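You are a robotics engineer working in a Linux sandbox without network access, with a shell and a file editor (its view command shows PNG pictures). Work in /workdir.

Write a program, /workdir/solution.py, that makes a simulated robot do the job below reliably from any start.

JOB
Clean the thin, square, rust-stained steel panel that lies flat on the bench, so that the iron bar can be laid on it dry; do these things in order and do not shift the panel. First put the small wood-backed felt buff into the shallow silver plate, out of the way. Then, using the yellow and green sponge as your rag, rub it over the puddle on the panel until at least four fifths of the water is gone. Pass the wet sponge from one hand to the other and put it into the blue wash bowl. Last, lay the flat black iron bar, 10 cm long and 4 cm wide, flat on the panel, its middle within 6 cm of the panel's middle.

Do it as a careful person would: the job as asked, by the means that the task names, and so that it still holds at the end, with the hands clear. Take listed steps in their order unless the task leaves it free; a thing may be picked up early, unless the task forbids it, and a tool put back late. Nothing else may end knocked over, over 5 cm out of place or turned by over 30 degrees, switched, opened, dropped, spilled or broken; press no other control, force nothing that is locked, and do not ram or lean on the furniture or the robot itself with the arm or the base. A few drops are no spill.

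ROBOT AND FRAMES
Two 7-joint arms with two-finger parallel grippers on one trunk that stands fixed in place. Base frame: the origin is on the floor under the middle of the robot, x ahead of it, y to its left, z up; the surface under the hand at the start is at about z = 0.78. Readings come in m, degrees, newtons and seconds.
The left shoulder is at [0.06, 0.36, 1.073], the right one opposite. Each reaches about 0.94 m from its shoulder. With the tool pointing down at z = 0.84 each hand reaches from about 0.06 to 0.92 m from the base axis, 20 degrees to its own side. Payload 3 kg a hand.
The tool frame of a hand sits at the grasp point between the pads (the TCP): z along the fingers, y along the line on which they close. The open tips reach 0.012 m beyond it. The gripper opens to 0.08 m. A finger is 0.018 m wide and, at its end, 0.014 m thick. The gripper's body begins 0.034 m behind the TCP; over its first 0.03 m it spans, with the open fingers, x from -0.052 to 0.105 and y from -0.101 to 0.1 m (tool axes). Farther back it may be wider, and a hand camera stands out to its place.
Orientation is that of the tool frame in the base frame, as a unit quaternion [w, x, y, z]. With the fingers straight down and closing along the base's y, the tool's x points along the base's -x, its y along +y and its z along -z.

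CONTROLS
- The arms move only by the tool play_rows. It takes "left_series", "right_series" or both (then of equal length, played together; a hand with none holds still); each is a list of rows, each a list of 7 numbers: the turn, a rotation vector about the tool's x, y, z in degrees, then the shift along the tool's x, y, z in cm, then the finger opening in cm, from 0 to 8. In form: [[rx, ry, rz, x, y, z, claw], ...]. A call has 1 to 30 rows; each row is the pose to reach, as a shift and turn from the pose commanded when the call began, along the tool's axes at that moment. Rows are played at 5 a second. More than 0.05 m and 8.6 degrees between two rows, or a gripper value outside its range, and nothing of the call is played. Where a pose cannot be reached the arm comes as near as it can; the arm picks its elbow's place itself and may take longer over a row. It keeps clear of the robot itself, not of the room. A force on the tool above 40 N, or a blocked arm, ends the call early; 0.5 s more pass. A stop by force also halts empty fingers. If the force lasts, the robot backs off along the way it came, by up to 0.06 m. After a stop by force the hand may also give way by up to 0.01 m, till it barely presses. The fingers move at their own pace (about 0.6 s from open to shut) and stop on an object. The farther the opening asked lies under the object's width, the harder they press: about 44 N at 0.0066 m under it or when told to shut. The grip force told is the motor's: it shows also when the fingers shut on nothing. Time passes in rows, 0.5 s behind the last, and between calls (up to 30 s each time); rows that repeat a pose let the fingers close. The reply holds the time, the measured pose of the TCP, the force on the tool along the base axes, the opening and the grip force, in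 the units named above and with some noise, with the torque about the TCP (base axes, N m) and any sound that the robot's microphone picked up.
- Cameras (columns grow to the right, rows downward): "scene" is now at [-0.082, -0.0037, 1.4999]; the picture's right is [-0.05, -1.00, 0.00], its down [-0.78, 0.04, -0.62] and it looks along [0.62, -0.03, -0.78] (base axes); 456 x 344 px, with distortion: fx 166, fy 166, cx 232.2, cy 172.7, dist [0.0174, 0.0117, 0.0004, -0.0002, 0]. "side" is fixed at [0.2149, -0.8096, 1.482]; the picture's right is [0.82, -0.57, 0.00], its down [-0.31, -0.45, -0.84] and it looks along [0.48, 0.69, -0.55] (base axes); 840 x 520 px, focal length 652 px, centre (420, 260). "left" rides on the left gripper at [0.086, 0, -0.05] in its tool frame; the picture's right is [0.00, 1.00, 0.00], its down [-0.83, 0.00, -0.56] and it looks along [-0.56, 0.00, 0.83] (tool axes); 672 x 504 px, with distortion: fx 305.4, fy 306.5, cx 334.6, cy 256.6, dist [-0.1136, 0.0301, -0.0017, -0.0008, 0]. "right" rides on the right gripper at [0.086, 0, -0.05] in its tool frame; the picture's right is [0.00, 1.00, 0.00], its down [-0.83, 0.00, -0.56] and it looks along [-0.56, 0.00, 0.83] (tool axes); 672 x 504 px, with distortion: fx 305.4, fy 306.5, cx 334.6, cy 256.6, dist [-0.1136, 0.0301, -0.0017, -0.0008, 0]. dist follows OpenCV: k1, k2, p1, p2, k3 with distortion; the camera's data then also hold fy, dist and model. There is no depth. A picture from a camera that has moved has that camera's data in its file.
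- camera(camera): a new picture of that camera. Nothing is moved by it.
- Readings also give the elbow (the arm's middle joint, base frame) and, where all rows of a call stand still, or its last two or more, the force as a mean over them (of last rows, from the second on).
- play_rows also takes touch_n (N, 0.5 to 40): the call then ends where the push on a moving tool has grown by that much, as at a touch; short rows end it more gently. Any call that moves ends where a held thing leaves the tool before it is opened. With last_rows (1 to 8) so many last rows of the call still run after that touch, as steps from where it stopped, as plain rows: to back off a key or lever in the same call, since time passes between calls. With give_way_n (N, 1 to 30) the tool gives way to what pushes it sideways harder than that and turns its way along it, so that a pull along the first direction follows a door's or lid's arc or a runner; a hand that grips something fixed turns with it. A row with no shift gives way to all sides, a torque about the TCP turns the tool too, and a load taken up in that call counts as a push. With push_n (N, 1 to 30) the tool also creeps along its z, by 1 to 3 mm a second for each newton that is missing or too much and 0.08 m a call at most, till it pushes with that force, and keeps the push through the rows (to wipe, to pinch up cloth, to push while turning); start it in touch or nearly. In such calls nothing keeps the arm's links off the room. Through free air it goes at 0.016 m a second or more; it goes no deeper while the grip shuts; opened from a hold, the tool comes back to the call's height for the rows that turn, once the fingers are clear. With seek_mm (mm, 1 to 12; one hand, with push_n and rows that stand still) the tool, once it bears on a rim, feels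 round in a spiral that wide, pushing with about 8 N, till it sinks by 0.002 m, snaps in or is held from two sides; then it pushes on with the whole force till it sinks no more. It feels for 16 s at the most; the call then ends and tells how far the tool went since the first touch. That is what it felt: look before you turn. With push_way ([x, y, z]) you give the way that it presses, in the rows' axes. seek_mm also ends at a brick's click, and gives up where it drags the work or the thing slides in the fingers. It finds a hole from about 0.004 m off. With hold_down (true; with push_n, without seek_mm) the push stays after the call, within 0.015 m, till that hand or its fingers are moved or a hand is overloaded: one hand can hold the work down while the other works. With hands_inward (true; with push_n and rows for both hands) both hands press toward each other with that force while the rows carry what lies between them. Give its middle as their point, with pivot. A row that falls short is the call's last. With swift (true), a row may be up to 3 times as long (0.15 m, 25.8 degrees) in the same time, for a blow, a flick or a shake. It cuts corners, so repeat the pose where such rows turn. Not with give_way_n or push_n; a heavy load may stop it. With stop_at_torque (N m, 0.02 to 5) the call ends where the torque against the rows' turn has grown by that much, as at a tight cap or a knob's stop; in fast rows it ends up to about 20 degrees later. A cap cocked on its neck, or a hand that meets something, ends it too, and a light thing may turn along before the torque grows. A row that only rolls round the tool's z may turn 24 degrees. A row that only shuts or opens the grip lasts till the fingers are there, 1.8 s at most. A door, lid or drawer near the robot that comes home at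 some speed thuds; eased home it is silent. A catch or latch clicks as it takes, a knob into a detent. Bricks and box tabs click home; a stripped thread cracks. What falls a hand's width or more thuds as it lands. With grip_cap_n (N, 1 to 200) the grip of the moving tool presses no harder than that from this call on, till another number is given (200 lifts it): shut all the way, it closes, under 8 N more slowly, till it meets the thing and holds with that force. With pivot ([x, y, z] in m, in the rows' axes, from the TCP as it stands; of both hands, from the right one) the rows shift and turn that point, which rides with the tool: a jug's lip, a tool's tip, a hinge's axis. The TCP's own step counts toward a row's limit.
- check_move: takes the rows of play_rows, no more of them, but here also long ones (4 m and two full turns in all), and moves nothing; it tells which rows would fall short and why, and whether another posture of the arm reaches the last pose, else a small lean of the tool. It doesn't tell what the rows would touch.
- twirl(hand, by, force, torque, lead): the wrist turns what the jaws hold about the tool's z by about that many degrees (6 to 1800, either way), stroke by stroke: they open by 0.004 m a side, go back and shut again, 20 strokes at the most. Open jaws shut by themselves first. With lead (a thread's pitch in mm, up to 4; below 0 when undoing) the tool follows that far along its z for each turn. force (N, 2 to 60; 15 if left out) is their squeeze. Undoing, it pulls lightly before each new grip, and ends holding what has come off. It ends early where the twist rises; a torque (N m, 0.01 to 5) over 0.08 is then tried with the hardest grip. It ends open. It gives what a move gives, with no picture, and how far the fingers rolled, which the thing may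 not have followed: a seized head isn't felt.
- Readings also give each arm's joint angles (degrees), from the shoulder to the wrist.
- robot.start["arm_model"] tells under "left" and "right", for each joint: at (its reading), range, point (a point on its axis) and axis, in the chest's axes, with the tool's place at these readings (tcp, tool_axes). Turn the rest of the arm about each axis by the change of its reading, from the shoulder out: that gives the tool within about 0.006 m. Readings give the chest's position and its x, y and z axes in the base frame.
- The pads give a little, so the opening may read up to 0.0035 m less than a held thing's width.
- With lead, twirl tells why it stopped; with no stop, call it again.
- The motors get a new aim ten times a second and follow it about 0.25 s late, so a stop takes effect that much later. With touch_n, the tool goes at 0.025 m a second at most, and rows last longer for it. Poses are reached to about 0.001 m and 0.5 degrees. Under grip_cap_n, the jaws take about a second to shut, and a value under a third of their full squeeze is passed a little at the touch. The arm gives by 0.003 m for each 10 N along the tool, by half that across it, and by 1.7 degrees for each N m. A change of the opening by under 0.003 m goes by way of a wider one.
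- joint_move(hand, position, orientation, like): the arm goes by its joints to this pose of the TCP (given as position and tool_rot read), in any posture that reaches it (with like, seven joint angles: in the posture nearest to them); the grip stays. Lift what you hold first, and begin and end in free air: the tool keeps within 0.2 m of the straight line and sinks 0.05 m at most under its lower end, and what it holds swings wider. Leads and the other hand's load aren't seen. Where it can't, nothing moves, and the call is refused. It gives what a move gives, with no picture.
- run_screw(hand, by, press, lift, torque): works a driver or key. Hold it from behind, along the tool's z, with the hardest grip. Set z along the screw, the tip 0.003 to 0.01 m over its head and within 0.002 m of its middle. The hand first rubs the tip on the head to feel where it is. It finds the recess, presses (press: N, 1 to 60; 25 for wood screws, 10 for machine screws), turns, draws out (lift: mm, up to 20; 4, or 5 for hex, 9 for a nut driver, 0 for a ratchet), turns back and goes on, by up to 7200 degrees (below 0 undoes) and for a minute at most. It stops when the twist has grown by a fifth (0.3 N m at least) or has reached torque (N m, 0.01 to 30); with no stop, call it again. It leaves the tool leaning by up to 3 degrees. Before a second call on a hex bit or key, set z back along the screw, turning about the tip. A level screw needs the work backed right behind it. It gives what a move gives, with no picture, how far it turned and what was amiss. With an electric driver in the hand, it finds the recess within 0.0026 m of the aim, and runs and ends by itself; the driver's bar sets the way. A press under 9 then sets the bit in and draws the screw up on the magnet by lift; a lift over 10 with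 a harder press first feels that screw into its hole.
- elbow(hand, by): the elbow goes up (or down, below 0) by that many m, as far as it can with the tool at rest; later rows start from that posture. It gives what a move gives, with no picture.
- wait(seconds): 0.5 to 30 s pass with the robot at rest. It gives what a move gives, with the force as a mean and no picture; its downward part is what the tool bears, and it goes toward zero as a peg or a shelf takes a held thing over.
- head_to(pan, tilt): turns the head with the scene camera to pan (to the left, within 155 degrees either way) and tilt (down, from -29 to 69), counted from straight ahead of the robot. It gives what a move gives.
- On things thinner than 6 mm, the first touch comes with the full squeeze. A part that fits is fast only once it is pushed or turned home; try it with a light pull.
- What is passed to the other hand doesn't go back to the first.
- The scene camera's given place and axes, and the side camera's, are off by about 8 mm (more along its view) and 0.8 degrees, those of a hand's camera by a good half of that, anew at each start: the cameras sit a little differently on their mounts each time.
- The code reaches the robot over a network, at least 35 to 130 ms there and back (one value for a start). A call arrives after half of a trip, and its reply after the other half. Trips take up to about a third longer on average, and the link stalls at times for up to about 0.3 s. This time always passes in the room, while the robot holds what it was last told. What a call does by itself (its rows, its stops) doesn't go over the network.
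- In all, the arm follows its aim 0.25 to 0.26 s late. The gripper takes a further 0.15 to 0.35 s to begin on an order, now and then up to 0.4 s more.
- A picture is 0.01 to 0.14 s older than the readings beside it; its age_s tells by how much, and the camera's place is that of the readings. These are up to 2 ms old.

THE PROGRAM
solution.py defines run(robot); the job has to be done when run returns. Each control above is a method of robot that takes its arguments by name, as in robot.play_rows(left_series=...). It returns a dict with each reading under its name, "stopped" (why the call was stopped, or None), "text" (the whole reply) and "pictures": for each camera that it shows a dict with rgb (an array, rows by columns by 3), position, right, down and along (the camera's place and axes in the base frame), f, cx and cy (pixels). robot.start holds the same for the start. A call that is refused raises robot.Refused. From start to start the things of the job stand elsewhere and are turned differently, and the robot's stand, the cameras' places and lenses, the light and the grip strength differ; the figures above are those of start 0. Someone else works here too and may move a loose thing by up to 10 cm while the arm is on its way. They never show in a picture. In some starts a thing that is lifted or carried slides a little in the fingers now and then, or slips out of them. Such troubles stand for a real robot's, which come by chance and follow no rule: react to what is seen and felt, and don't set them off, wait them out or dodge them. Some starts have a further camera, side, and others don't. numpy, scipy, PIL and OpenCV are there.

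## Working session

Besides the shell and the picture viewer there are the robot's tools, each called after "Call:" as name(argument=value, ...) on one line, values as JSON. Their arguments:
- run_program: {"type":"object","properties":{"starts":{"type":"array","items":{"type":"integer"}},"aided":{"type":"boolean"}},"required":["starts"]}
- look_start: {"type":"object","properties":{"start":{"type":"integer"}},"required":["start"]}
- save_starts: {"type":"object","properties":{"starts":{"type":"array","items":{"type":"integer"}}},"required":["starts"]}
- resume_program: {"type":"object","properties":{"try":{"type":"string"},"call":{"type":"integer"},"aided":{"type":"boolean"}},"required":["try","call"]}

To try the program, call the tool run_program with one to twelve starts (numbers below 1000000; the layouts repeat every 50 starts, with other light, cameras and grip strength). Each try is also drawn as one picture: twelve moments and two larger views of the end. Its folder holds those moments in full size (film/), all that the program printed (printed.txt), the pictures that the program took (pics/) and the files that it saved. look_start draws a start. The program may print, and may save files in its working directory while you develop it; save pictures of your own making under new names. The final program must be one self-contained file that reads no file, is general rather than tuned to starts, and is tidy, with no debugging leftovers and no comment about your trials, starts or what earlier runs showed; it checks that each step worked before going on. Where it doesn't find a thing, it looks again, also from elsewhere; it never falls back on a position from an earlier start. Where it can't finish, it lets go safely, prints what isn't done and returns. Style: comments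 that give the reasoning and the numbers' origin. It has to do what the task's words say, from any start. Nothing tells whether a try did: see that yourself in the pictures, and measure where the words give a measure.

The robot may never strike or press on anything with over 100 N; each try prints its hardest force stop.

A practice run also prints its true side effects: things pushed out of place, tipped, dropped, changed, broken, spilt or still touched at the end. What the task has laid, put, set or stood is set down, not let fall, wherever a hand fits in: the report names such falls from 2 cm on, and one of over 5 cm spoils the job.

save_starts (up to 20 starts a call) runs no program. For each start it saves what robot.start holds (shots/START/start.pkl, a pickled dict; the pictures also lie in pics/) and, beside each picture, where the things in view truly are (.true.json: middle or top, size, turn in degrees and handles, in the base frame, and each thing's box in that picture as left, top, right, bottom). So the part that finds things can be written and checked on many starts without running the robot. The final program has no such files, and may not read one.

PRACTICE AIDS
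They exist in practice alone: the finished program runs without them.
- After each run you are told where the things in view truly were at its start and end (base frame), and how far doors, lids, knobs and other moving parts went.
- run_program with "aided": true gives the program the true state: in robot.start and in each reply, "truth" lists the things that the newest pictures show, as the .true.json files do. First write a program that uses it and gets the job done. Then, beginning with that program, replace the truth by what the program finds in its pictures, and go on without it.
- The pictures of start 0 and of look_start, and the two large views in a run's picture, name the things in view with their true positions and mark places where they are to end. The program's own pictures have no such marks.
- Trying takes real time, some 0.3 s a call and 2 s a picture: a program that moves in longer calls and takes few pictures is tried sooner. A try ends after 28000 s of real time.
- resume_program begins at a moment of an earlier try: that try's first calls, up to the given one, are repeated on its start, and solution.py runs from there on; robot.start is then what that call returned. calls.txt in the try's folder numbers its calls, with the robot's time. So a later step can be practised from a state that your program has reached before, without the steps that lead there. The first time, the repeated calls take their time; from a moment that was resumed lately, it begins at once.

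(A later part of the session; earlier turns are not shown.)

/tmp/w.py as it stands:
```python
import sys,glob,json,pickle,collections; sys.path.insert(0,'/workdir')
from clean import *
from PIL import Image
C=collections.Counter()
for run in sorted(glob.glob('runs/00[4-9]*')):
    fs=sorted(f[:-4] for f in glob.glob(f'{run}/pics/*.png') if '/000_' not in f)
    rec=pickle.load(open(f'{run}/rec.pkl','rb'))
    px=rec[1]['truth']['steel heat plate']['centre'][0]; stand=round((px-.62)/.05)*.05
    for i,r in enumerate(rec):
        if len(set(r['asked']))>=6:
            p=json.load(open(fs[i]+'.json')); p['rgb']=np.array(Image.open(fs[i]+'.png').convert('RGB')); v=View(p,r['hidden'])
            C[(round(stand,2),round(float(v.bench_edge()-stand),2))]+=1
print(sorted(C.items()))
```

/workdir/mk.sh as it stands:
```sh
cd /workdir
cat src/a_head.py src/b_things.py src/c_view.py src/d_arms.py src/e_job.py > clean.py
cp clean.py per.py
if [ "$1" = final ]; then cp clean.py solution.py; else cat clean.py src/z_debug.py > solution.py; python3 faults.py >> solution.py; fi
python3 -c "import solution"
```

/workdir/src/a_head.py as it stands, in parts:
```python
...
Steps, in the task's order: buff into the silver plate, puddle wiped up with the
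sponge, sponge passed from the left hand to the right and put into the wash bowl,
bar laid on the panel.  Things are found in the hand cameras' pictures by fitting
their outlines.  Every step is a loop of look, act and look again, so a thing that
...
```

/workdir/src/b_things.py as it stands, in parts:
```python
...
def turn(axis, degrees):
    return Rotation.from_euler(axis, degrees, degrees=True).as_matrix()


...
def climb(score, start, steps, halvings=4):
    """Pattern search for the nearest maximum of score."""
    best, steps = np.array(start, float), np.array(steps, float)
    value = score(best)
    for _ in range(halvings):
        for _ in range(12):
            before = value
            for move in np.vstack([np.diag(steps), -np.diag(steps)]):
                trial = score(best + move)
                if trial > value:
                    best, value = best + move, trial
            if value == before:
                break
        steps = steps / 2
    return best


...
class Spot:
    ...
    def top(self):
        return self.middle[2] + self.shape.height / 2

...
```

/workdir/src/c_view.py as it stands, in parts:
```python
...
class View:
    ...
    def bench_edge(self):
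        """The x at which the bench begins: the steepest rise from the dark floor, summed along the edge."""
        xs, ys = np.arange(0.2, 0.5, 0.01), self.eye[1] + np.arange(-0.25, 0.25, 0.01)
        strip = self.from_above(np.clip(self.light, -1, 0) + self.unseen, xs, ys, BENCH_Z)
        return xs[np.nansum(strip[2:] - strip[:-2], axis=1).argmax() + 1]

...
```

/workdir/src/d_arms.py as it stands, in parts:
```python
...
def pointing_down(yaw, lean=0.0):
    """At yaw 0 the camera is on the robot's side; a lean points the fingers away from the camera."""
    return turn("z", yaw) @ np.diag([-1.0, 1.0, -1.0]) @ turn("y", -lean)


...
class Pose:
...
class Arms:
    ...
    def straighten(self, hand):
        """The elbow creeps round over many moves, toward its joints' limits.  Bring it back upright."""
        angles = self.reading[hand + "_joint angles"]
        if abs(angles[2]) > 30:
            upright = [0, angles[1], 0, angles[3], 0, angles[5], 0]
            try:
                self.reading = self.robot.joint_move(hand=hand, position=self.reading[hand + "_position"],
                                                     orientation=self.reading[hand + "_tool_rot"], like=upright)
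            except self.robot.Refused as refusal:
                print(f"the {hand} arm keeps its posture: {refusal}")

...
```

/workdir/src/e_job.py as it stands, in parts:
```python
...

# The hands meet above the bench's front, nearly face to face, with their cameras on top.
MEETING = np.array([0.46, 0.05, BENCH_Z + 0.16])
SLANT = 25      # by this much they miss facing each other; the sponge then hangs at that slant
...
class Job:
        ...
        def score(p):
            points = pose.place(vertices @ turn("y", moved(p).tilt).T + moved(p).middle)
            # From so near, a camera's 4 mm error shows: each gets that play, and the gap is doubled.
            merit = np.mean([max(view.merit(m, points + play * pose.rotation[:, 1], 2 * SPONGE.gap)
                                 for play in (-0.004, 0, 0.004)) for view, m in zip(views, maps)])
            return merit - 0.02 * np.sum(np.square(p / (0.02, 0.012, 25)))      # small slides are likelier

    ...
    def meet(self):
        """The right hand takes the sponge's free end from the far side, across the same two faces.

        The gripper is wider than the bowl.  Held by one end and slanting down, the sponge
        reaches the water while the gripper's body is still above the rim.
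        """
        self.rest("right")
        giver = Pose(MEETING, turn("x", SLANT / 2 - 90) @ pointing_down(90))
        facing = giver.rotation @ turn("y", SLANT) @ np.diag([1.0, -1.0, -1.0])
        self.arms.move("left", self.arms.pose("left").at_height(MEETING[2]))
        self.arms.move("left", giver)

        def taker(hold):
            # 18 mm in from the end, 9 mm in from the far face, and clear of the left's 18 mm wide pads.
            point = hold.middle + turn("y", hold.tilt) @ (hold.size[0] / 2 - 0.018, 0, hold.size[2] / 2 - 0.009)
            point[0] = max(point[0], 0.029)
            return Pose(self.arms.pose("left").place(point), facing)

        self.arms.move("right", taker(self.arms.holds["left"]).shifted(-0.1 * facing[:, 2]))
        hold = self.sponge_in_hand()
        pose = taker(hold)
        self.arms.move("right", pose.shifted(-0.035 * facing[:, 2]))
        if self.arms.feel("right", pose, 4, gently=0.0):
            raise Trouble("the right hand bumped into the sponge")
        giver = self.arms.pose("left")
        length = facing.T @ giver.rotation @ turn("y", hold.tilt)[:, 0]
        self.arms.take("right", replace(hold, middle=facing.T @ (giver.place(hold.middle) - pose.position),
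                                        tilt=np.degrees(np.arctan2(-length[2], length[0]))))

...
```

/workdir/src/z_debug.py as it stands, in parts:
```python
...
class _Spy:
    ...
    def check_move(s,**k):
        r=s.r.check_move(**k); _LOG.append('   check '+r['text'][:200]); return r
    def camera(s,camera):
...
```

Call:
run_program(starts=[20,21,22,23,24,25,26,27,28,29])

```text
start 20: the program ran to its end; ended at 198 s after 99 calls; force stops 0; side effects: none; picture: runs/011_start20/film.png
truly, at the start (base frame, m): felt buff middle [0.65, -0.02, 0.798], turned -90.0 degrees; silver offering plate middle [0.716, 0.289, 0.788], turned 5.0 degrees; sponge middle [0.477, 0.44, 0.796]; wash bowl middle [0.432, -0.237, 0.825], turned -98.0 degrees; flat iron bar middle [0.335, -0.011, 0.787], turned -127.0 degrees; steel heat plate middle [0.57, 0.05, 0.781], turned -90.0 degrees; scale tare button middle [0.594, 0.635, 0.799], slid to -0.0 (shut 0.0, open 0.002); finished hollow crown middle [0.88, 0.46, 0.841], turned -90.0 degrees
truly, at the end (base frame, m): felt buff middle [0.71, 0.289, 0.802], turned 1.0 degrees; silver offering plate middle [0.716, 0.289, 0.788], turned 5.0 degrees; sponge middle [0.429, -0.24, 0.811]; wash bowl middle [0.432, -0.237, 0.825], turned -98.0 degrees; flat iron bar middle [0.567, 0.048, 0.788], turned -60.0 degrees; steel heat plate middle [0.57, 0.05, 0.781], turned -90.0 degrees
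truly, parts that move: scale tare button slides from 0 (shut) to 2 (open) mm: -0 at the start, -0 to -0 on the way, -0 at the end; middle left upper drawer slides from 0 (shut) to 340 (open) mm: 0 at the start, 0 to 0 on the way, 0 at the end; middle left lower drawer slides from 0 (shut) to 340 (open) mm: 0 at the start, 0 to 0 on the way, 0 at the end; far left upper drawer slides from 0 (shut) to 340 (open) mm: 0 at the start, 0 to 0 on the way, 0 at the end; far left lower drawer slides from 0 (shut) to 340 (open) mm: 0 at the start, 0 to 0 on the way, 0 at the end; middle right upper drawer slides from 0 (shut) to 340 (open) mm: 0 at the start, 0 to 0 on the way, 0 at the end
done: put the buff into the plate
water on the panel: 26.7 of 26.7 cm2
water on the panel: 0.0 of 26.7 cm2
done: wipe up the puddle
done: pass the sponge to the other hand
done: put the sponge into the bowl
done: lay the bar on the panel
done: see that buff and sponge are still in place

start 21: the program ran to its end; ended at 244 s after 110 calls; force stops 0; side effects: none; picture: runs/011_start21/film.png
truly, at the start (base frame, m): felt buff middle [0.7, -0.07, 0.798], turned -90.0 degrees; silver offering plate middle [0.75, 0.29, 0.788], turned 80.0 degrees; sponge middle [0.545, 0.302, 0.796]; wash bowl middle [0.7, -0.28, 0.825], turned -90.0 degrees; flat iron bar middle [0.501, -0.337, 0.787], turned 36.0 degrees; steel heat plate middle [0.62, 0.0, 0.781], turned -90.0 degrees
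truly, at the end (base frame, m): felt buff middle [0.744, 0.291, 0.802], turned 0.0 degrees; silver offering plate middle [0.75, 0.29, 0.788], turned 80.0 degrees; sponge middle [0.698, -0.278, 0.811]; wash bowl middle [0.7, -0.28, 0.825], turned -90.0 degrees; flat iron bar middle [0.615, -0.005, 0.788], turned 105.0 degrees; steel heat plate middle [0.62, 0.0, 0.781], turned -90.0 degrees
truly, parts that move: middle left upper drawer slides from 0 (shut) to 340 (open) mm: 0 at the start, 0 to 0 on the way, 0 at the end; middle left lower drawer slides from 0 (shut) to 340 (open) mm: 0 at the start, 0 to 0 on the way, 0 at the end; scale tare button slides from 0 (shut) to 2 (open) mm: -0 at the start, -0 to -0 on the way, -0 at the end; far left upper drawer slides from 0 (shut) to 340 (open) mm: 0 at the start, 0 to 0 on the way, 0 at the end; far left lower drawer slides from 0 (shut) to 340 (open) mm: 0 at the start, 0 to 0 on the way, 0 at the end; middle right upper drawer slides from 0 (shut) to 340 (open) mm: 0 at the start, 0 to 0 on the way, 0 at the end
done: put the buff into the plate
water on the panel: 21.5 of 21.5 cm2
water on the panel: 0.0 of 21.5 cm2
done: wipe up the puddle
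done: pass the sponge to the other hand
done: put the sponge into the bowl
done: lay the bar on the panel
done: see that buff and sponge are still in place

start 22: the program ran to its end; ended at 199 s after 96 calls; force stops 0; side effects: none; picture: runs/011_start22/film.png
truly, at the start (base frame, m): felt buff middle [0.7, -0.07, 0.798], turned -90.0 degrees; silver offering plate middle [0.613, 0.331, 0.788], turned 60.0 degrees; sponge middle [0.402, 0.225, 0.796]; wash bowl middle [0.64, -0.418, 0.825], turned -91.0 degrees; flat iron bar middle [0.448, -0.375, 0.787], turned 59.0 degrees; steel heat plate middle [0.62, 0.0, 0.781], turned -90.0 degrees; silver crown middle [0.951, -0.395, 0.875], turned -87.0 degrees
truly, at the end (base frame, m): felt buff middle [0.611, 0.335, 0.802], turned -30.0 degrees; silver offering plate middle [0.613, 0.331, 0.788], turned 60.0 degrees; sponge middle [0.642, -0.415, 0.811]; wash bowl middle [0.64, -0.418, 0.825], turned -91.0 degrees; flat iron bar middle [0.616, 0.001, 0.788], turned 120.0 degrees; steel heat plate middle [0.62, 0.0, 0.781], turned -90.0 degrees
truly, parts that move: middle left upper drawer slides from 0 (shut) to 340 (open) mm: 0 at the start, 0 to 0 on the way, 0 at the end; middle left lower drawer slides from 0 (shut) to 340 (open) mm: 0 at the start, 0 to 0 on the way, 0 at the end; far left upper drawer slides from 0 (shut) to 340 (open) mm: 0 at the start, 0 to 0 on the way, 0 at the end; far left lower drawer slides from 0 (shut) to 340 (open) mm: 0 at the start, 0 to 0 on the way, 0 at the end; scale tare button slides from 0 (shut) to 2 (open) mm: -0 at the start, -0 to -0 on the way, -0 at the end; middle right upper drawer slides from 0 (shut) to 340 (open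) mm: 0 at the start, 0 to 0 on the way, 0 at the end; middle right lower drawer slides from 0 (shut) to 340 (open) mm: 0 at the start, 0 to 0 on the way, 0 at the end
done: put the buff into the plate
water on the panel: 21.8 of 21.8 cm2
water on the panel: 0.0 of 21.8 cm2
done: wipe up the puddle
done: pass the sponge to the other hand
done: put the sponge into the bowl
done: lay the bar on the panel
done: see that buff and sponge are still in place

start 23: the program ran to its end; ended at 209 s after 98 calls; force stops 0; side effects: none; picture: runs/011_start23/film.png
truly, at the start (base frame, m): felt buff middle [0.7, -0.12, 0.798], turned -90.0 degrees; silver offering plate middle [0.639, 0.197, 0.788], turned 172.0 degrees; sponge middle [0.444, 0.18, 0.796]; wash bowl middle [0.63, -0.451, 0.825], turned 129.0 degrees; flat iron bar middle [0.375, -0.454, 0.787], turned 114.0 degrees; steel heat plate middle [0.62, -0.05, 0.781], turned -90.0 degrees
truly, at the end (base frame, m): felt buff middle [0.639, 0.2, 0.802], turned -44.0 degrees; silver offering plate middle [0.639, 0.197, 0.788], turned 172.0 degrees; sponge middle [0.621, -0.453, 0.811]; wash bowl middle [0.63, -0.451, 0.825], turned 129.0 degrees; flat iron bar middle [0.618, -0.05, 0.788], turned 121.0 degrees; steel heat plate middle [0.62, -0.05, 0.781], turned -90.0 degrees
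truly, parts that move: middle left upper drawer slides from 0 (shut) to 340 (open) mm: 0 at the start, 0 to 0 on the way, 0 at the end; middle left lower drawer slides from 0 (shut) to 340 (open) mm: 0 at the start, 0 to 0 on the way, 0 at the end; far left upper drawer slides from 0 (shut) to 340 (open) mm: 0 at the start, 0 to 0 on the way, 0 at the end; far left lower drawer slides from 0 (shut) to 340 (open) mm: 0 at the start, 0 to 0 on the way, 0 at the end; scale tare button slides from 0 (shut) to 2 (open) mm: -0 at the start, -0 to -0 on the way, -0 at the end; middle right upper drawer slides from 0 (shut) to 340 (open) mm: 0 at the start, 0 to 0 on the way, 0 at the end; middle right lower drawer slides from 0 (shut) to 340 (open) mm: 0 at the start, 0 to 0 on the way, 0 at the end
done: put the buff into the plate
water on the panel: 22.2 of 22.2 cm2
water on the panel: 0.0 of 22.2 cm2
done: wipe up the puddle
done: pass the sponge to the other hand
done: put the sponge into the bowl
done: lay the bar on the panel
done: see that buff and sponge are still in place

start 24: the program ran to its end; ended at 207 s after 97 calls; force stops 0; side effects: none; picture: runs/011_start24/film.png
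truly, at the start (base frame, m): felt buff middle [0.65, -0.02, 0.798], turned -90.0 degrees; silver offering plate middle [0.713, 0.472, 0.788], turned 171.0 degrees; sponge middle [0.486, 0.323, 0.796]; wash bowl middle [0.525, -0.32, 0.825], turned -170.0 degrees; flat iron bar middle [0.328, -0.227, 0.787], turned -150.0 degrees; steel heat plate middle [0.57, 0.05, 0.781], turned -90.0 degrees; finished hollow crown middle [0.88, 0.46, 0.841], turned -90.0 degrees
truly, at the end (base frame, m): felt buff middle [0.711, 0.476, 0.802], turned 0.0 degrees; silver offering plate middle [0.713, 0.472, 0.788], turned 171.0 degrees; sponge middle [0.523, -0.32, 0.812]; wash bowl middle [0.525, -0.32, 0.825], turned -170.0 degrees; flat iron bar middle [0.56, 0.053, 0.788], turned -60.0 degrees; steel heat plate middle [0.57, 0.05, 0.781], turned -90.0 degrees
truly, parts that move: middle left upper drawer slides from 0 (shut) to 340 (open) mm: 0 at the start, 0 to 0 on the way, 0 at the end; middle left lower drawer slides from 0 (shut) to 340 (open) mm: 0 at the start, 0 to 0 on the way, 0 at the end; scale tare button slides from 0 (shut) to 2 (open) mm: -0 at the start, -0 to -0 on the way, -0 at the end; far left upper drawer slides from 0 (shut) to 340 (open) mm: 0 at the start, 0 to 0 on the way, 0 at the end; far left lower drawer slides from 0 (shut) to 340 (open) mm: 0 at the start, 0 to 0 on the way, 0 at the end; middle right upper drawer slides from 0 (shut) to 340 (open) mm: 0 at the start, 0 to 0 on the way, 0 at the end
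done: put the buff into the plate
water on the panel: 22.5 of 22.5 cm2
water on the panel: 0.0 of 22.5 cm2
done: wipe up the puddle
done: pass the sponge to the other hand
done: put the sponge into the bowl
done: lay the bar on the panel
done: see that buff and sponge are still in place

start 25: the program ran to its end; ended at 207 s after 101 calls; force stops 0; side effects: none; picture: runs/011_start25/film.png
truly, at the start (base frame, m): felt buff middle [0.7, -0.02, 0.798], turned -90.0 degrees; silver offering plate middle [0.724, 0.356, 0.788], turned 103.0 degrees; sponge middle [0.536, 0.526, 0.796]; wash bowl middle [0.59, -0.214, 0.825], turned -81.0 degrees; flat iron bar middle [0.387, -0.145, 0.787], turned -114.0 degrees; steel heat plate middle [0.62, 0.05, 0.781], turned -90.0 degrees; middle left upper drawer middle [0.527, -0.075, 0.637], slid to 0.0 (shut 0.0, open 0.34)
truly, at the end (base frame, m): felt buff middle [0.726, 0.358, 0.802], turned -29.0 degrees; silver offering plate middle [0.724, 0.356, 0.788], turned 104.0 degrees; sponge middle [0.595, -0.215, 0.812]; wash bowl middle [0.59, -0.214, 0.825], turned -81.0 degrees; flat iron bar middle [0.606, 0.052, 0.788], turned -60.0 degrees; steel heat plate middle [0.62, 0.05, 0.781], turned -90.0 degrees
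truly, parts that move: middle left upper drawer slides from 0 (shut) to 340 (open) mm: 0 at the start, 0 to 0 on the way, 0 at the end; middle left lower drawer slides from 0 (shut) to 340 (open) mm: 0 at the start, 0 to 0 on the way, 0 at the end; far left upper drawer slides from 0 (shut) to 340 (open) mm: 0 at the start, 0 to 0 on the way, 0 at the end; far left lower drawer slides from 0 (shut) to 340 (open) mm: 0 at the start, 0 to 0 on the way, 0 at the end; scale tare button slides from 0 (shut) to 2 (open) mm: -0 at the start, -0 to -0 on the way, -0 at the end
done: put the buff into the plate
water on the panel: 21.5 of 21.5 cm2
water on the panel: 0.0 of 21.5 cm2
done: wipe up the puddle
done: pass the sponge to the other hand
done: put the sponge into the bowl
done: lay the bar on the panel
done: see that buff and sponge are still in place

start 26: the program ran to its end; ended at 200 s after 97 calls; force stops 0; side effects: none; picture: runs/011_start26/film.png
truly, at the start (base frame, m): felt buff middle [0.482, -0.013, 0.798], turned 161.0 degrees; silver offering plate middle [0.702, 0.435, 0.788], turned 103.0 degrees; sponge middle [0.438, 0.302, 0.796]; wash bowl middle [0.479, -0.352, 0.825], turned 106.0 degrees; flat iron bar middle [0.343, -0.121, 0.787], turned -6.0 degrees; steel heat plate middle [0.575, 0.039, 0.781], turned 161.0 degrees; silver crown middle [0.901, -0.345, 0.875], turned -87.0 degrees; tracing punch middle [0.916, -0.265, 0.851], turned -67.0 degrees
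truly, at the end (base frame, m): felt buff middle [0.7, 0.433, 0.802], turned -180.0 degrees; silver offering plate middle [0.702, 0.435, 0.788], turned 103.0 degrees; sponge middle [0.48, -0.358, 0.811]; wash bowl middle [0.479, -0.352, 0.825], turned 106.0 degrees; flat iron bar middle [0.577, 0.037, 0.788], turned -15.0 degrees; steel heat plate middle [0.575, 0.039, 0.781], turned 161.0 degrees
truly, parts that move: middle left upper drawer slides from 0 (shut) to 340 (open) mm: 0 at the start, 0 to 0 on the way, 0 at the end; middle left lower drawer slides from 0 (shut) to 340 (open) mm: 0 at the start, 0 to 0 on the way, 0 at the end; scale tare button slides from 0 (shut) to 2 (open) mm: -0 at the start, -0 to -0 on the way, -0 at the end; far left upper drawer slides from 0 (shut) to 340 (open) mm: 0 at the start, 0 to 0 on the way, 0 at the end; far left lower drawer slides from 0 (shut) to 340 (open) mm: 0 at the start, 0 to 0 on the way, 0 at the end; middle right upper drawer slides from 0 (shut) to 340 (open) mm: 0 at the start, 0 to 0 on the way, 0 at the end
done: put the buff into the plate
water on the panel: 23.0 of 23.0 cm2
water on the panel: 0.0 of 23.0 cm2
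done: wipe up the puddle
done: pass the sponge to the other hand
done: put the sponge into the bowl
done: lay the bar on the panel
done: see that buff and sponge are still in place

start 27: the program ran to its end; ended at 293 s after 215 calls; force stops 0; side effects: none; picture: runs/011_start27/film.png
truly, at the start (base frame, m): felt buff middle [0.8, -0.07, 0.798], turned -90.0 degrees; silver offering plate middle [0.784, 0.279, 0.788], turned 127.0 degrees; sponge middle [0.575, 0.437, 0.796]; wash bowl middle [0.73, -0.398, 0.825], turned 8.0 degrees; flat iron bar middle [0.482, -0.253, 0.787], turned -170.0 degrees; steel heat plate middle [0.72, 0.0, 0.781], turned -90.0 degrees
truly, at the end (base frame, m): felt buff middle [0.784, 0.275, 0.802], turned 165.0 degrees; silver offering plate middle [0.784, 0.279, 0.788], turned 127.0 degrees; sponge middle [0.73, -0.4, 0.81]; wash bowl middle [0.73, -0.398, 0.825], turned 8.0 degrees; flat iron bar middle [0.524, -0.258, 0.787], turned 105.0 degrees; steel heat plate middle [0.72, 0.0, 0.781], turned -90.0 degrees
truly, parts that move: middle left upper drawer slides from 0 (shut) to 340 (open) mm: 0 at the start, 0 to 0 on the way, 0 at the end; middle left lower drawer slides from 0 (shut) to 340 (open) mm: 0 at the start, 0 to 0 on the way, 0 at the end; far left upper drawer slides from 0 (shut) to 340 (open) mm: 0 at the start, 0 to 0 on the way, 0 at the end; far left lower drawer slides from 0 (shut) to 340 (open) mm: 0 at the start, 0 to 0 on the way, 0 at the end; scale tare button slides from 0 (shut) to 2 (open) mm: -0 at the start, -0 to -0 on the way, -0 at the end
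done: put the buff into the plate
water on the panel: 22.5 of 22.5 cm2
water on the panel: 0.0 of 22.5 cm2
done: wipe up the puddle
done: pass the sponge to the other hand
done: put the sponge into the bowl
trouble: the right hand cannot get there
trouble: the right hand cannot get there
trouble: the right hand cannot get there
trouble: the right hand cannot get there
trouble: the right hand cannot get there
trouble: the right hand cannot get there
NOT DONE: lay the bar on the panel
NOT DONE: see that buff and sponge are still in place

start 28: the program ran to its end; ended at 199 s after 98 calls; force stops 0; side effects: none; picture: runs/011_start28/film.png
truly, at the start (base frame, m): felt buff middle [0.65, -0.07, 0.798], turned -90.0 degrees; silver offering plate middle [0.65, 0.375, 0.788], turned 133.0 degrees; sponge middle [0.441, 0.255, 0.796]; wash bowl middle [0.65, -0.28, 0.825], turned -90.0 degrees; flat iron bar middle [0.475, -0.447, 0.787], turned 143.0 degrees; steel heat plate middle [0.57, 0.0, 0.781], turned -90.0 degrees; silver crown middle [0.901, -0.395, 0.875], turned -87.0 degrees; tracing punch middle [0.916, -0.315, 0.851], turned -67.0 degrees
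truly, at the end (base frame, m): felt buff middle [0.647, 0.374, 0.802], turned -30.0 degrees; silver offering plate middle [0.65, 0.375, 0.788], turned 133.0 degrees; sponge middle [0.654, -0.281, 0.811]; wash bowl middle [0.65, -0.28, 0.825], turned -90.0 degrees; flat iron bar middle [0.576, 0.006, 0.788], turned 135.0 degrees; steel heat plate middle [0.57, 0.0, 0.781], turned -90.0 degrees
truly, parts that move: middle left upper drawer slides from 0 (shut) to 340 (open) mm: 0 at the start, 0 to 0 on the way, 0 at the end; middle left lower drawer slides from 0 (shut) to 340 (open) mm: 0 at the start, 0 to 0 on the way, 0 at the end; scale tare button slides from 0 (shut) to 2 (open) mm: -0 at the start, -0 to -0 on the way, -0 at the end; far left upper drawer slides from 0 (shut) to 340 (open) mm: 0 at the start, 0 to 0 on the way, 0 at the end; far left lower drawer slides from 0 (shut) to 340 (open) mm: 0 at the start, 0 to 0 on the way, 0 at the end; middle right upper drawer slides from 0 (shut) to 340 (open) mm: 0 at the start, 0 to 0 on the way, 0 at the end; middle right lower drawer slides from 0 (shut) to 340 (open) mm: 0 at the start, 0 to 0 on the way, 0 at the end
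done: put the buff into the plate
water on the panel: 26.1 of 26.1 cm2
water on the panel: 0.0 of 26.1 cm2
done: wipe up the puddle
done: pass the sponge to the other hand
done: put the sponge into the bowl
done: lay the bar on the panel
done: see that buff and sponge are still in place

start 29: the program ran to its end; ended at 202 s after 97 calls; force stops 0; side effects: none; picture: runs/011_start29/film.png
truly, at the start (base frame, m): felt buff middle [0.65, -0.02, 0.798], turned -90.0 degrees; silver offering plate middle [0.602, 0.482, 0.788], turned 25.0 degrees; sponge middle [0.33, 0.356, 0.796]; wash bowl middle [0.468, -0.376, 0.825], turned -144.0 degrees; flat iron bar middle [0.425, -0.148, 0.787], turned -157.0 degrees; steel heat plate middle [0.57, 0.05, 0.781], turned -90.0 degrees; silver crown middle [0.901, -0.345, 0.875], turned -87.0 degrees; tracing punch middle [0.916, -0.265, 0.851], turned -67.0 degrees
truly, at the end (base frame, m): felt buff middle [0.599, 0.485, 0.802], turned -15.0 degrees; silver offering plate middle [0.602, 0.482, 0.788], turned 25.0 degrees; sponge middle [0.475, -0.378, 0.811]; wash bowl middle [0.468, -0.376, 0.825], turned -144.0 degrees; flat iron bar middle [0.562, 0.052, 0.788], turned -60.0 degrees; steel heat plate middle [0.57, 0.05, 0.781], turned -90.0 degrees
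truly, parts that move: middle left upper drawer slides from 0 (shut) to 340 (open) mm: 0 at the start, 0 to 0 on the way, 0 at the end; middle left lower drawer slides from 0 (shut) to 340 (open) mm: 0 at the start, 0 to 0 on the way, 0 at the end; scale tare button slides from 0 (shut) to 2 (open) mm: -0 at the start, -0 to -0 on the way, -0 at the end; far left upper drawer slides from 0 (shut) to 340 (open) mm: 0 at the start, 0 to 0 on the way, 0 at the end; far left lower drawer slides from 0 (shut) to 340 (open) mm: 0 at the start, 0 to 0 on the way, 0 at the end; middle right upper drawer slides from 0 (shut) to 340 (open) mm: 0 at the start, 0 to 0 on the way, 0 at the end
done: put the buff into the plate
water on the panel: 27.1 of 27.1 cm2
water on the panel: 0.0 of 27.1 cm2
done: wipe up the puddle
done: pass the sponge to the other hand
done: put the sponge into the bowl
done: lay the bar on the panel
done: see that buff and sponge are still in place
```

View /workdir/runs/011_start27/film.png

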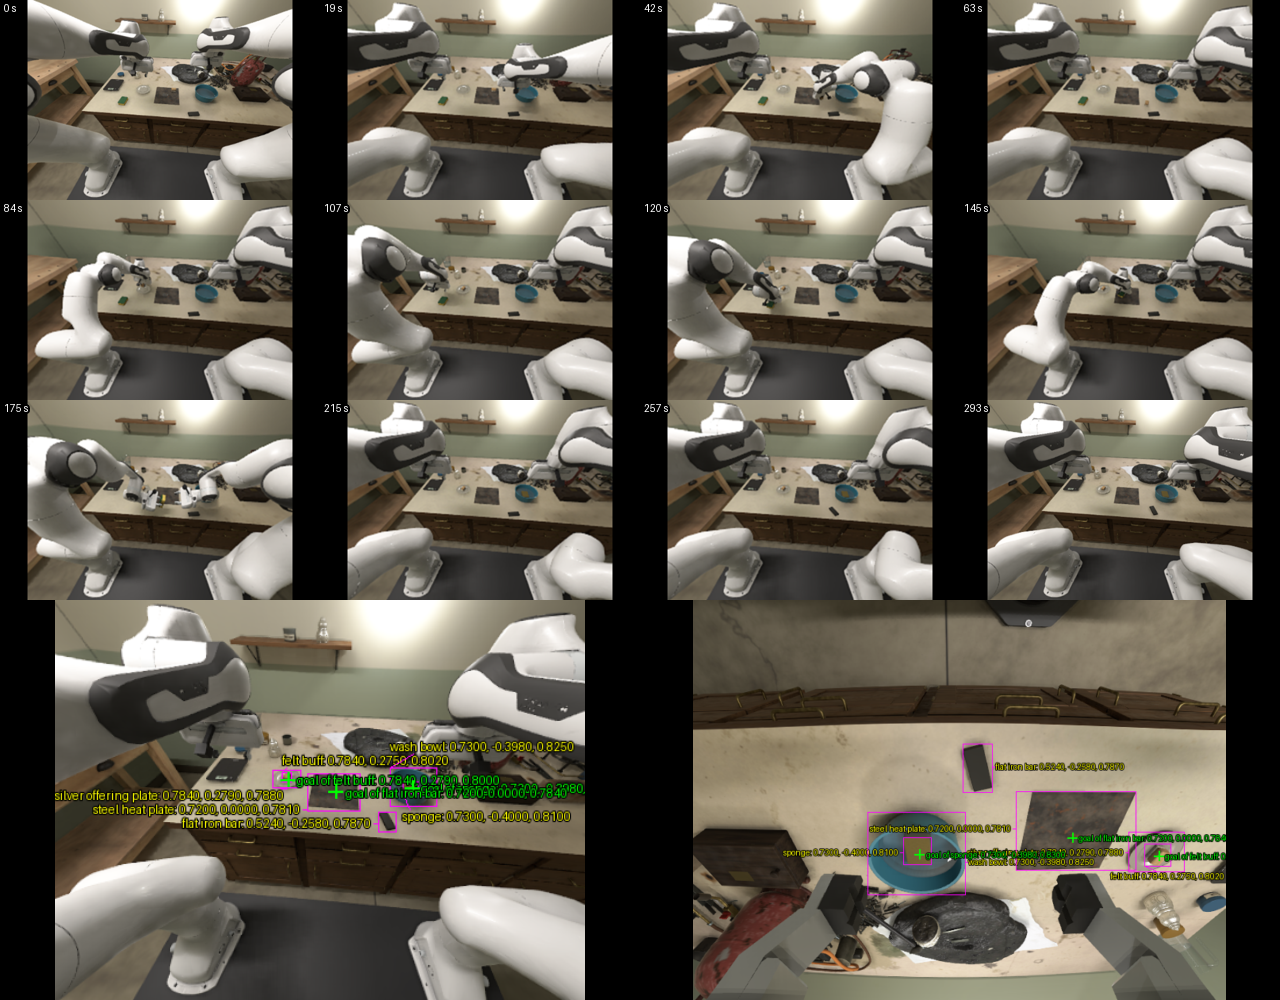

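```bash
cd /workdir && sed -n '70,215p' runs/011_start27/calls.txt | awk '{print $4}' | uniq -c | awk '{printf "%s×%s ", $2,$1}'; echo; sed -n '76,100p' runs/011_start27/calls.txt | tr '\n' ';'; ls runs/011_start27/pics | grep png | tr '\n' ' '
```

```text
check_move×1 play_rows×5 check_move×2 play_rows×2 camera×1 play_rows×5 camera×2 play_rows×6 check_move×1 play_rows×1 camera×1 play_rows×4 camera×1 play_rows×1 camera×2 check_move×1 play_rows×1 camera×1 play_rows×1 camera×1 play_rows×4 check_move×38 play_rows×7 camera×2 check_move×1 play_rows×1 camera×1 play_rows×1 camera×1 play_rows×4 check_move×38 play_rows×7 joint_move×1 
76 147.3 s check_move;77 147.4 s check_move;78 151.8 s play_rows;79 155.4 s play_rows;80 155.5 s camera;81 159.4 s play_rows;82 161.4 s play_rows;83 165.2 s play_rows;84 169.1 s play_rows;85 174.9 s play_rows;86 174.9 s camera;87 175.1 s camera;88 177.4 s play_rows;89 179.3 s play_rows;90 180.9 s play_rows;91 182.3 s play_rows;92 184.1 s play_rows;93 189.8 s play_rows;94 189.9 s check_move;95 195.7 s play_rows;96 195.8 s camera;97 197.7 s play_rows;98 202.5 s play_rows;99 203.8 s play_rows;100 206.0 s play_rows;000_left.png 000_right.png 000_scene.png 000_side.png 003_left.png 004_right.png 008_left.png 012_right.png 017_right.png 019_right.png 038_left.png 039_right.png 044_left.png 046_left.png 056_left.png 063_left.png 066_left.png 067_right.png 071_left.png 073_left.png 084_right.png 101_right.png 109_left.png 110_right.png 120_right.png 126_right.png 128_left.png 129_right.png 133_right.png 135_right.png 187_left.png 188_right.png 192_right.png 194_right.png 
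```

```bash
cd /workdir && sed -i "s/_LOG.append('   check '+r\['text'\]\[:200\])/_LOG.append('   check '+r['text'][:600])/" src/z_debug.py && sh mk.sh
```

```text
(no output)
```

Call:
run_program(starts=[27], aided=true)

```text
start 27: the program ran to its end; ended at 305 s after 186 calls; force stops 0; side effects: none; picture: runs/012_start27/film.png
truly, at the start (base frame, m): felt buff middle [0.8, -0.07, 0.798], turned -90.0 degrees; silver offering plate middle [0.784, 0.279, 0.788], turned 127.0 degrees; sponge middle [0.575, 0.437, 0.796]; wash bowl middle [0.73, -0.398, 0.825], turned 8.0 degrees; flat iron bar middle [0.482, -0.253, 0.787], turned -170.0 degrees; steel heat plate middle [0.72, 0.0, 0.781], turned -90.0 degrees
truly, at the end (base frame, m): felt buff middle [0.784, 0.277, 0.802], turned -105.0 degrees; silver offering plate middle [0.784, 0.279, 0.788], turned 127.0 degrees; sponge middle [0.727, -0.396, 0.811]; wash bowl middle [0.73, -0.398, 0.825], turned 8.0 degrees; flat iron bar middle [0.72, 0.002, 0.788], turned 150.0 degrees; steel heat plate middle [0.72, 0.0, 0.781], turned -90.0 degrees
truly, parts that move: middle left upper drawer slides from 0 (shut) to 340 (open) mm: 0 at the start, 0 to 0 on the way, 0 at the end; middle left lower drawer slides from 0 (shut) to 340 (open) mm: 0 at the start, 0 to 0 on the way, 0 at the end; far left upper drawer slides from 0 (shut) to 340 (open) mm: 0 at the start, 0 to 0 on the way, 0 at the end; far left lower drawer slides from 0 (shut) to 340 (open) mm: 0 at the start, 0 to 0 on the way, 0 at the end; scale tare button slides from 0 (shut) to 2 (open) mm: -0 at the start, -0 to -0 on the way, -0 at the end
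99.3 done: put the buff into the plate
136.6 water on the panel: 22.3 of 22.3 cm2
168.1 water on the panel: 0.0 of 22.3 cm2
168.1 done: wipe up the puddle
199.0 done: pass the sponge to the other hand
215.2 done: put the sponge into the bowl
241.0 trouble: the right hand cannot get there
241.0 trouble: the right hand cannot get there
241.0 trouble: the right hand cannot get there
301.0 done: lay the bar on the panel
301.0 done: see that buff and sponge are still in place
```

```bash
cd /workdir && sed -n '/done: put the sponge/,$p' runs/012_start27/log.txt | grep -v "see#" | cut -c1-520 | head -14; grep "right n" runs/012_start27/log.txt | sed 's/F\[.*j\[/j[/' | cut -c1-110 | awk 'NR%3==0' | head -22
```

```text
>>> done: put the sponge into the bowl
220.4 right n16 [] [0.3816, -0.2977, 1.1994] F[0.2, -0.3, -0.2] w0.0798 g0.0 j[54, -50, -29, 137, -22, 90, 35] e[-0.02, -0.54, 1.33]  
   check every row is in reach
231.3 right n22 [] [0.4776, -0.2556, 0.9296] F[0.7, 0.2, -0.2] w0.0798 g0.1 j[95, -40, -83, 146, -52, 54, -47] e[0.16, -0.55, 1.32]  
233.5 right n6 [] [0.4828, -0.2621, 0.8305] F[-0.9, -0.5, -0.2] w0.0798 g0.1 j[113, -40, -108, 144, -65, 42, -42] e[0.22, -0.54, 1.3]  
235.5 right n3 [] [0.4833, -0.258, 0.8181] F[-0.5, -0.4, 0.1] w0.0798 g0.0 j[116, -41, -111, 143, -67, 42, -41] e[0.23, -0.53, 1.29]  
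237.6 right n8 [('touch_n', 3)] [0.4826, -0.2575, 0.7952] F[-0.1, 1.0, 0.1] w0.0798 g0.1 j[120, -43, -116, 142, -72, 40, -38] e[0.25, -0.54, 1.28]  
239.4 right n3 [] [0.4827, -0.2573, 0.7952] F[-0.6, 0.3, -0.1] w0.0417 g30.8 j[120, -43, -116, 142, -72, 40, -38] e[0.25, -0.54, 1.28]  
241.0 right n5 [] [0.4832, -0.2579, 0.8404] F[0.3, -0.5, -4.1] w0.0417 g30.6 j[112, -40, -106, 144, -64, 44, -43] e[0.22, -0.53, 1.3]  
   check right hand would fall short: row 3, 4, 5, 6 (row 3: joint 1 at its end (1 is at the shoulder); short by 0.012 m and 1.0 degrees; another posture of the arm reaches the last pose)
   check right hand would fall short: row 3, 4, 5, 6 (row 3: joint 1 at its end (1 is at the shoulder); short by 0.012 m and 1.0 degrees; another posture of the arm reaches the last pose)
   check right hand would fall short: row 3, 4, 5, 6 (row 3: joint 1 at its end (1 is at the shoulder); short by 0.012 m and 2.0 degrees; another posture of the arm reaches the last pose)
   check right hand would fall short: row 3, 4, 5, 6 (row 3: joint 1 at its end (1 is at the shoulder); short by 0.012 m and 0.0 degrees; another posture of the arm reaches the last pose)
   check right hand would fall short: row 3, 4, 5, 6 (row 3: joint 1 at its end (1 is at the shoulder); short by 0.012 m and 2.0 degrees; another posture of the arm reaches the last pose)
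21.8 right n9 [] [0.3792, -0.3003, 1.2017] j[7, -43, 3, 138, 2, 85, 9] e[-0.09, -0.38, 1.36]  
32.3 right n5 [] [0.8019, -0.0734, 0.9307] j[17, 60, 9, 45, -8, 75, -67] e[0.36, -0.26, 1.16]  
40.6 right n3 [] [0.7664, 0.0227, 0.8387] j[32, 60, -4, 62, -1, 49, 26] e[0.33, -0.2, 1.16]  
47.0 right n5 [] [0.7677, 0.0237, 0.8492] j[32, 59, -4, 62, -1, 50, 26] e[0.33, -0.2, 1.16]  
55.6 right n16 [('touch_n', 3)] [0.5799, -0.2205, 0.8026] j[31, 26, -14, 134, 1, 12, 32] e[0.25, -0.27, 1.32] 
60.5 right n2 [] [0.5793, -0.2196, 0.9305] j[35, 8, -19, 135, -6, 29, 36] e[0.17, -0.31, 1.38]  
136.6 right n15 [] [0.3776, -0.3004, 1.1983] j[34, -45, -16, 138, -11, 86, 23] e[-0.07, -0.47, 1.35]  
183.6 right n26 [] [0.4585, -0.0678, 0.9951] j[62, 1, -45, 146, 97, 71, 34] e[0.14, -0.33, 1.39]  
190.0 right n3 [] [0.4601, 0.0253, 0.9767] j[69, 11, -40, 139, 112, 69, 34] e[0.15, -0.26, 1.37]  
211.6 right n21 [('touch_n', 3)] [0.7005, -0.3966, 0.8413] j[38, 46, -46, 104, 43, 49, -29] e[0.3, -0.24, 1.25
220.4 right n16 [] [0.3816, -0.2977, 1.1994] j[54, -50, -29, 137, -22, 90, 35] e[-0.02, -0.54, 1.33]  
235.5 right n3 [] [0.4833, -0.258, 0.8181] j[116, -41, -111, 143, -67, 42, -41] e[0.23, -0.53, 1.29]  
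241.0 right n5 [] [0.4832, -0.2579, 0.8404] j[112, -40, -106, 144, -64, 44, -43] e[0.22, -0.53, 1.3]  
251.2 right n17 [('touch_n', 3)] [0.5101, -0.2595, 0.7952] j[126, -40, -122, 138, -64, 37, -4] e[0.26, -0.51, 
255.9 right n2 [] [0.5104, -0.2599, 0.9296] j[100, -32, -89, 141, -44, 49, -16] e[0.17, -0.51, 1.34]  
275.0 right n6 [] [0.5105, -0.2625, 0.8304] j[12, 13, 0, 145, 0, 22, -48] e[0.21, -0.33, 1.36]  
281.0 right n3 [] [0.508, -0.2621, 0.7947] j[13, 19, -1, 144, -1, 16, -47] e[0.24, -0.32, 1.35]  
288.1 right n3 [] [0.7141, -0.0059, 0.8302] j[26, 52, 4, 75, -3, 54, -30] e[0.33, -0.22, 1.2]  
295.0 right n7 [] [0.7139, -0.0031, 0.9305] j[26, 44, 4, 74, -3, 62, -30] e[0.31, -0.24, 1.24]  
```

```bash
cd /workdir && python3 - <<'E'
def edit(p,*pairs):
    s=open(p).read()
    for a,b in pairs:
        assert s.count(a)==1,a
        s=s.replace(a,b)
    open(p,'w').write(s)
edit('src/d_arms.py',('''        """The elbow creeps round over many moves, toward its joints' limits.  Bring it back upright."""
        angles = self.reading[hand + "_joint angles"]
        if abs(angles[2]) > 30:''','''        """Bring the elbow back upright.

        Between rest and bench the upper arm passes the vertical, where joints 1 and 3 line up.
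        There a small slant of the elbow grows, until joint 1 is at its end.
        """
        angles = self.reading[hand + "_joint angles"]
        if abs(angles[2]) > 10:'''))
edit('src/c_view.py',('np.arange(0.2, 0.5, 0.01), self.eye','np.arange(0.2, 0.55, 0.01), self.eye'))
edit('src/e_job.py',('''# The hands meet above the bench's front, nearly face to face, with their cameras on top.
''','''# The hands meet no nearer to the trunk than this, nearly face to face, with their cameras on top.
'''),('''        giver = Pose(MEETING, turn("x", SLANT / 2 - 90) @ pointing_down(90))
''','''        # A sponge's length behind the edge, so that it would land on the bench if it slipped.
        place = np.r_[max(MEETING[0], self.edge + 0.1), MEETING[1:]]
        giver = Pose(place, turn("x", SLANT / 2 - 90) @ pointing_down(90))
'''))
edit('src/a_head.py',('''from the left hand to the right and put into the wash bowl,
''','''from the left hand to the right and put into the wash bowl,
'''))
edit('src/b_things.py',('''                trial = score(best + move)
                if trial > value:
                    best, value = best + move, trial''','''                there = score(best + move)
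                if there > value:
                    best, value = best + move, there'''))
E
sh mk.sh; sed -i "s/runs\/00\[4-9\]\*/runs\/0[01][0289]*/" /tmp/w.py; python3 /tmp/w.py
```

```text
Traceback (most recent call last):
  File "/tmp/w.py", line 7, in <module>
    rec=pickle.load(open(f'{run}/rec.pkl','rb'))
                    ~~~~^^^^^^^^^^^^^^^^^^^^^^^
FileNotFoundError: [Errno 2] No such file or directory: 'runs/002_start0/rec.pkl'
```

Call:
run_program(starts=[27,77,127,70], aided=true)

```text
start 27: the program ran to its end; ended at 262 s after 128 calls; force stops 0; side effects: none; picture: runs/013_start27/film.png
truly, at the start (base frame, m): felt buff middle [0.8, -0.07, 0.798], turned -90.0 degrees; silver offering plate middle [0.784, 0.279, 0.788], turned 127.0 degrees; sponge middle [0.575, 0.437, 0.796]; wash bowl middle [0.73, -0.398, 0.825], turned 8.0 degrees; flat iron bar middle [0.482, -0.253, 0.787], turned -170.0 degrees; steel heat plate middle [0.72, 0.0, 0.781], turned -90.0 degrees
truly, at the end (base frame, m): felt buff middle [0.783, 0.275, 0.802], turned 165.0 degrees; silver offering plate middle [0.784, 0.279, 0.788], turned 127.0 degrees; sponge middle [0.728, -0.398, 0.811]; wash bowl middle [0.73, -0.398, 0.825], turned 8.0 degrees; flat iron bar middle [0.716, -0.001, 0.788], turned 150.0 degrees; steel heat plate middle [0.72, 0.0, 0.781], turned -90.0 degrees
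truly, parts that move: middle left upper drawer slides from 0 (shut) to 340 (open) mm: 0 at the start, 0 to 0 on the way, 0 at the end; middle left lower drawer slides from 0 (shut) to 340 (open) mm: 0 at the start, 0 to 0 on the way, 0 at the end; far left upper drawer slides from 0 (shut) to 340 (open) mm: 0 at the start, 0 to 0 on the way, 0 at the end; far left lower drawer slides from 0 (shut) to 340 (open) mm: 0 at the start, 0 to 0 on the way, 0 at the end; scale tare button slides from 0 (shut) to 2 (open) mm: -0 at the start, -0 to -0 on the way, -0 at the end
97.4 done: put the buff into the plate
133.3 water on the panel: 22.5 of 22.5 cm2
164.7 water on the panel: 0.0 of 22.5 cm2
164.7 done: wipe up the puddle
195.2 done: pass the sponge to the other hand
212.5 done: put the sponge into the bowl
257.0 done: lay the bar on the panel
257.0 done: see that buff and sponge are still in place

start 77: the program ran to its end; ended at 267 s after 130 calls; force stops 0; side effects: none; picture: runs/013_start77/film.png
truly, at the start (base frame, m): felt buff middle [0.8, -0.07, 0.798], turned -90.0 degrees; silver offering plate middle [0.784, 0.279, 0.788], turned 127.0 degrees; sponge middle [0.575, 0.437, 0.796]; wash bowl middle [0.73, -0.398, 0.825], turned 8.0 degrees; flat iron bar middle [0.482, -0.253, 0.787], turned -170.0 degrees; steel heat plate middle [0.72, 0.0, 0.781], turned -90.0 degrees
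truly, at the end (base frame, m): felt buff middle [0.768, 0.281, 0.802], turned -106.0 degrees; silver offering plate middle [0.784, 0.279, 0.788], turned 127.0 degrees; sponge middle [0.727, -0.399, 0.812]; wash bowl middle [0.73, -0.398, 0.825], turned 8.0 degrees; flat iron bar middle [0.715, 0.0, 0.788], turned 150.0 degrees; steel heat plate middle [0.72, 0.0, 0.781], turned -90.0 degrees
truly, parts that move: middle left upper drawer slides from 0 (shut) to 340 (open) mm: 0 at the start, 0 to 0 on the way, 0 at the end; middle left lower drawer slides from 0 (shut) to 340 (open) mm: 0 at the start, 0 to 0 on the way, 0 at the end; far left upper drawer slides from 0 (shut) to 340 (open) mm: 0 at the start, 0 to 0 on the way, 0 at the end; far left lower drawer slides from 0 (shut) to 340 (open) mm: 0 at the start, 0 to 0 on the way, 0 at the end; scale tare button slides from 0 (shut) to 2 (open) mm: -0 at the start, -0 to -0 on the way, -0 at the end
93.4 done: put the buff into the plate
135.4 water on the panel: 22.4 of 22.4 cm2
167.3 water on the panel: 0.0 of 22.4 cm2
167.3 done: wipe up the puddle
198.3 done: pass the sponge to the other hand
215.8 done: put the sponge into the bowl
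262.4 done: lay the bar on the panel
262.4 done: see that buff and sponge are still in place

start 127: the program ran to its end; ended at 311 s after 152 calls; force stops 0; side effects: none; picture: runs/013_start127/film.png
truly, at the start (base frame, m): felt buff middle [0.8, -0.07, 0.798], turned -90.0 degrees; silver offering plate middle [0.784, 0.279, 0.788], turned 127.0 degrees; sponge middle [0.575, 0.437, 0.796]; wash bowl middle [0.73, -0.398, 0.825], turned 8.0 degrees; flat iron bar middle [0.482, -0.253, 0.787], turned -170.0 degrees; steel heat plate middle [0.72, 0.0, 0.781], turned -90.0 degrees
truly, at the end (base frame, m): felt buff middle [0.782, 0.284, 0.802], turned -30.0 degrees; silver offering plate middle [0.784, 0.279, 0.788], turned 127.0 degrees; sponge middle [0.723, -0.4, 0.812]; wash bowl middle [0.73, -0.398, 0.825], turned 8.0 degrees; flat iron bar middle [0.715, -0.003, 0.788], turned 150.0 degrees; steel heat plate middle [0.72, 0.0, 0.781], turned -90.0 degrees
truly, parts that move: middle left upper drawer slides from 0 (shut) to 340 (open) mm: 0 at the start, 0 to 0 on the way, 0 at the end; middle left lower drawer slides from 0 (shut) to 340 (open) mm: 0 at the start, 0 to 0 on the way, 0 at the end; far left upper drawer slides from 0 (shut) to 340 (open) mm: 0 at the start, 0 to 0 on the way, 0 at the end; far left lower drawer slides from 0 (shut) to 340 (open) mm: 0 at the start, 0 to 0 on the way, 0 at the end; scale tare button slides from 0 (shut) to 2 (open) mm: -0 at the start, -0 to -0 on the way, -0 at the end
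75.5 trouble: the buff is not in the left hand
103.5 trouble: the buff is not in the left hand
148.2 done: put the buff into the plate
182.8 water on the panel: 26.7 of 26.7 cm2
214.4 water on the panel: 0.0 of 26.7 cm2
214.4 done: wipe up the puddle
245.2 done: pass the sponge to the other hand
261.5 done: put the sponge into the bowl
305.9 done: lay the bar on the panel
305.9 done: see that buff and sponge are still in place

start 70: the program ran to its end; ended at 203 s after 103 calls; force stops 0; side effects: none; picture: runs/013_start70/film.png
truly, at the start (base frame, m): felt buff middle [0.65, -0.02, 0.798], turned -90.0 degrees; silver offering plate middle [0.716, 0.289, 0.788], turned 6.0 degrees; sponge middle [0.477, 0.44, 0.796]; wash bowl middle [0.432, -0.237, 0.825], turned -98.0 degrees; flat iron bar middle [0.335, -0.011, 0.787], turned -127.0 degrees; steel heat plate middle [0.57, 0.05, 0.781], turned -90.0 degrees
truly, at the end (base frame, m): felt buff middle [0.711, 0.284, 0.802], turned 0.0 degrees; silver offering plate middle [0.716, 0.289, 0.788], turned 6.0 degrees; sponge middle [0.428, -0.236, 0.811]; wash bowl middle [0.432, -0.237, 0.825], turned -98.0 degrees; flat iron bar middle [0.571, 0.041, 0.788], turned -60.0 degrees; steel heat plate middle [0.57, 0.05, 0.781], turned -90.0 degrees
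truly, parts that move: middle left upper drawer slides from 0 (shut) to 340 (open) mm: 0 at the start, 0 to 0 on the way, 0 at the end; middle left lower drawer slides from 0 (shut) to 340 (open) mm: 0 at the start, 0 to 0 on the way, 0 at the end; scale tare button slides from 0 (shut) to 2 (open) mm: -0 at the start, -0 to -0 on the way, -0 at the end; far left upper drawer slides from 0 (shut) to 340 (open) mm: 0 at the start, 0 to 0 on the way, 0 at the end; far left lower drawer slides from 0 (shut) to 340 (open) mm: 0 at the start, 0 to 0 on the way, 0 at the end
38.7 done: put the buff into the plate
70.7 water on the panel: 28.1 of 28.1 cm2
101.0 water on the panel: 0.0 of 28.1 cm2
101.0 done: wipe up the puddle
133.0 done: pass the sponge to the other hand
154.1 done: put the sponge into the bowl
199.4 done: lay the bar on the panel
199.4 done: see that buff and sponge are still in place
```

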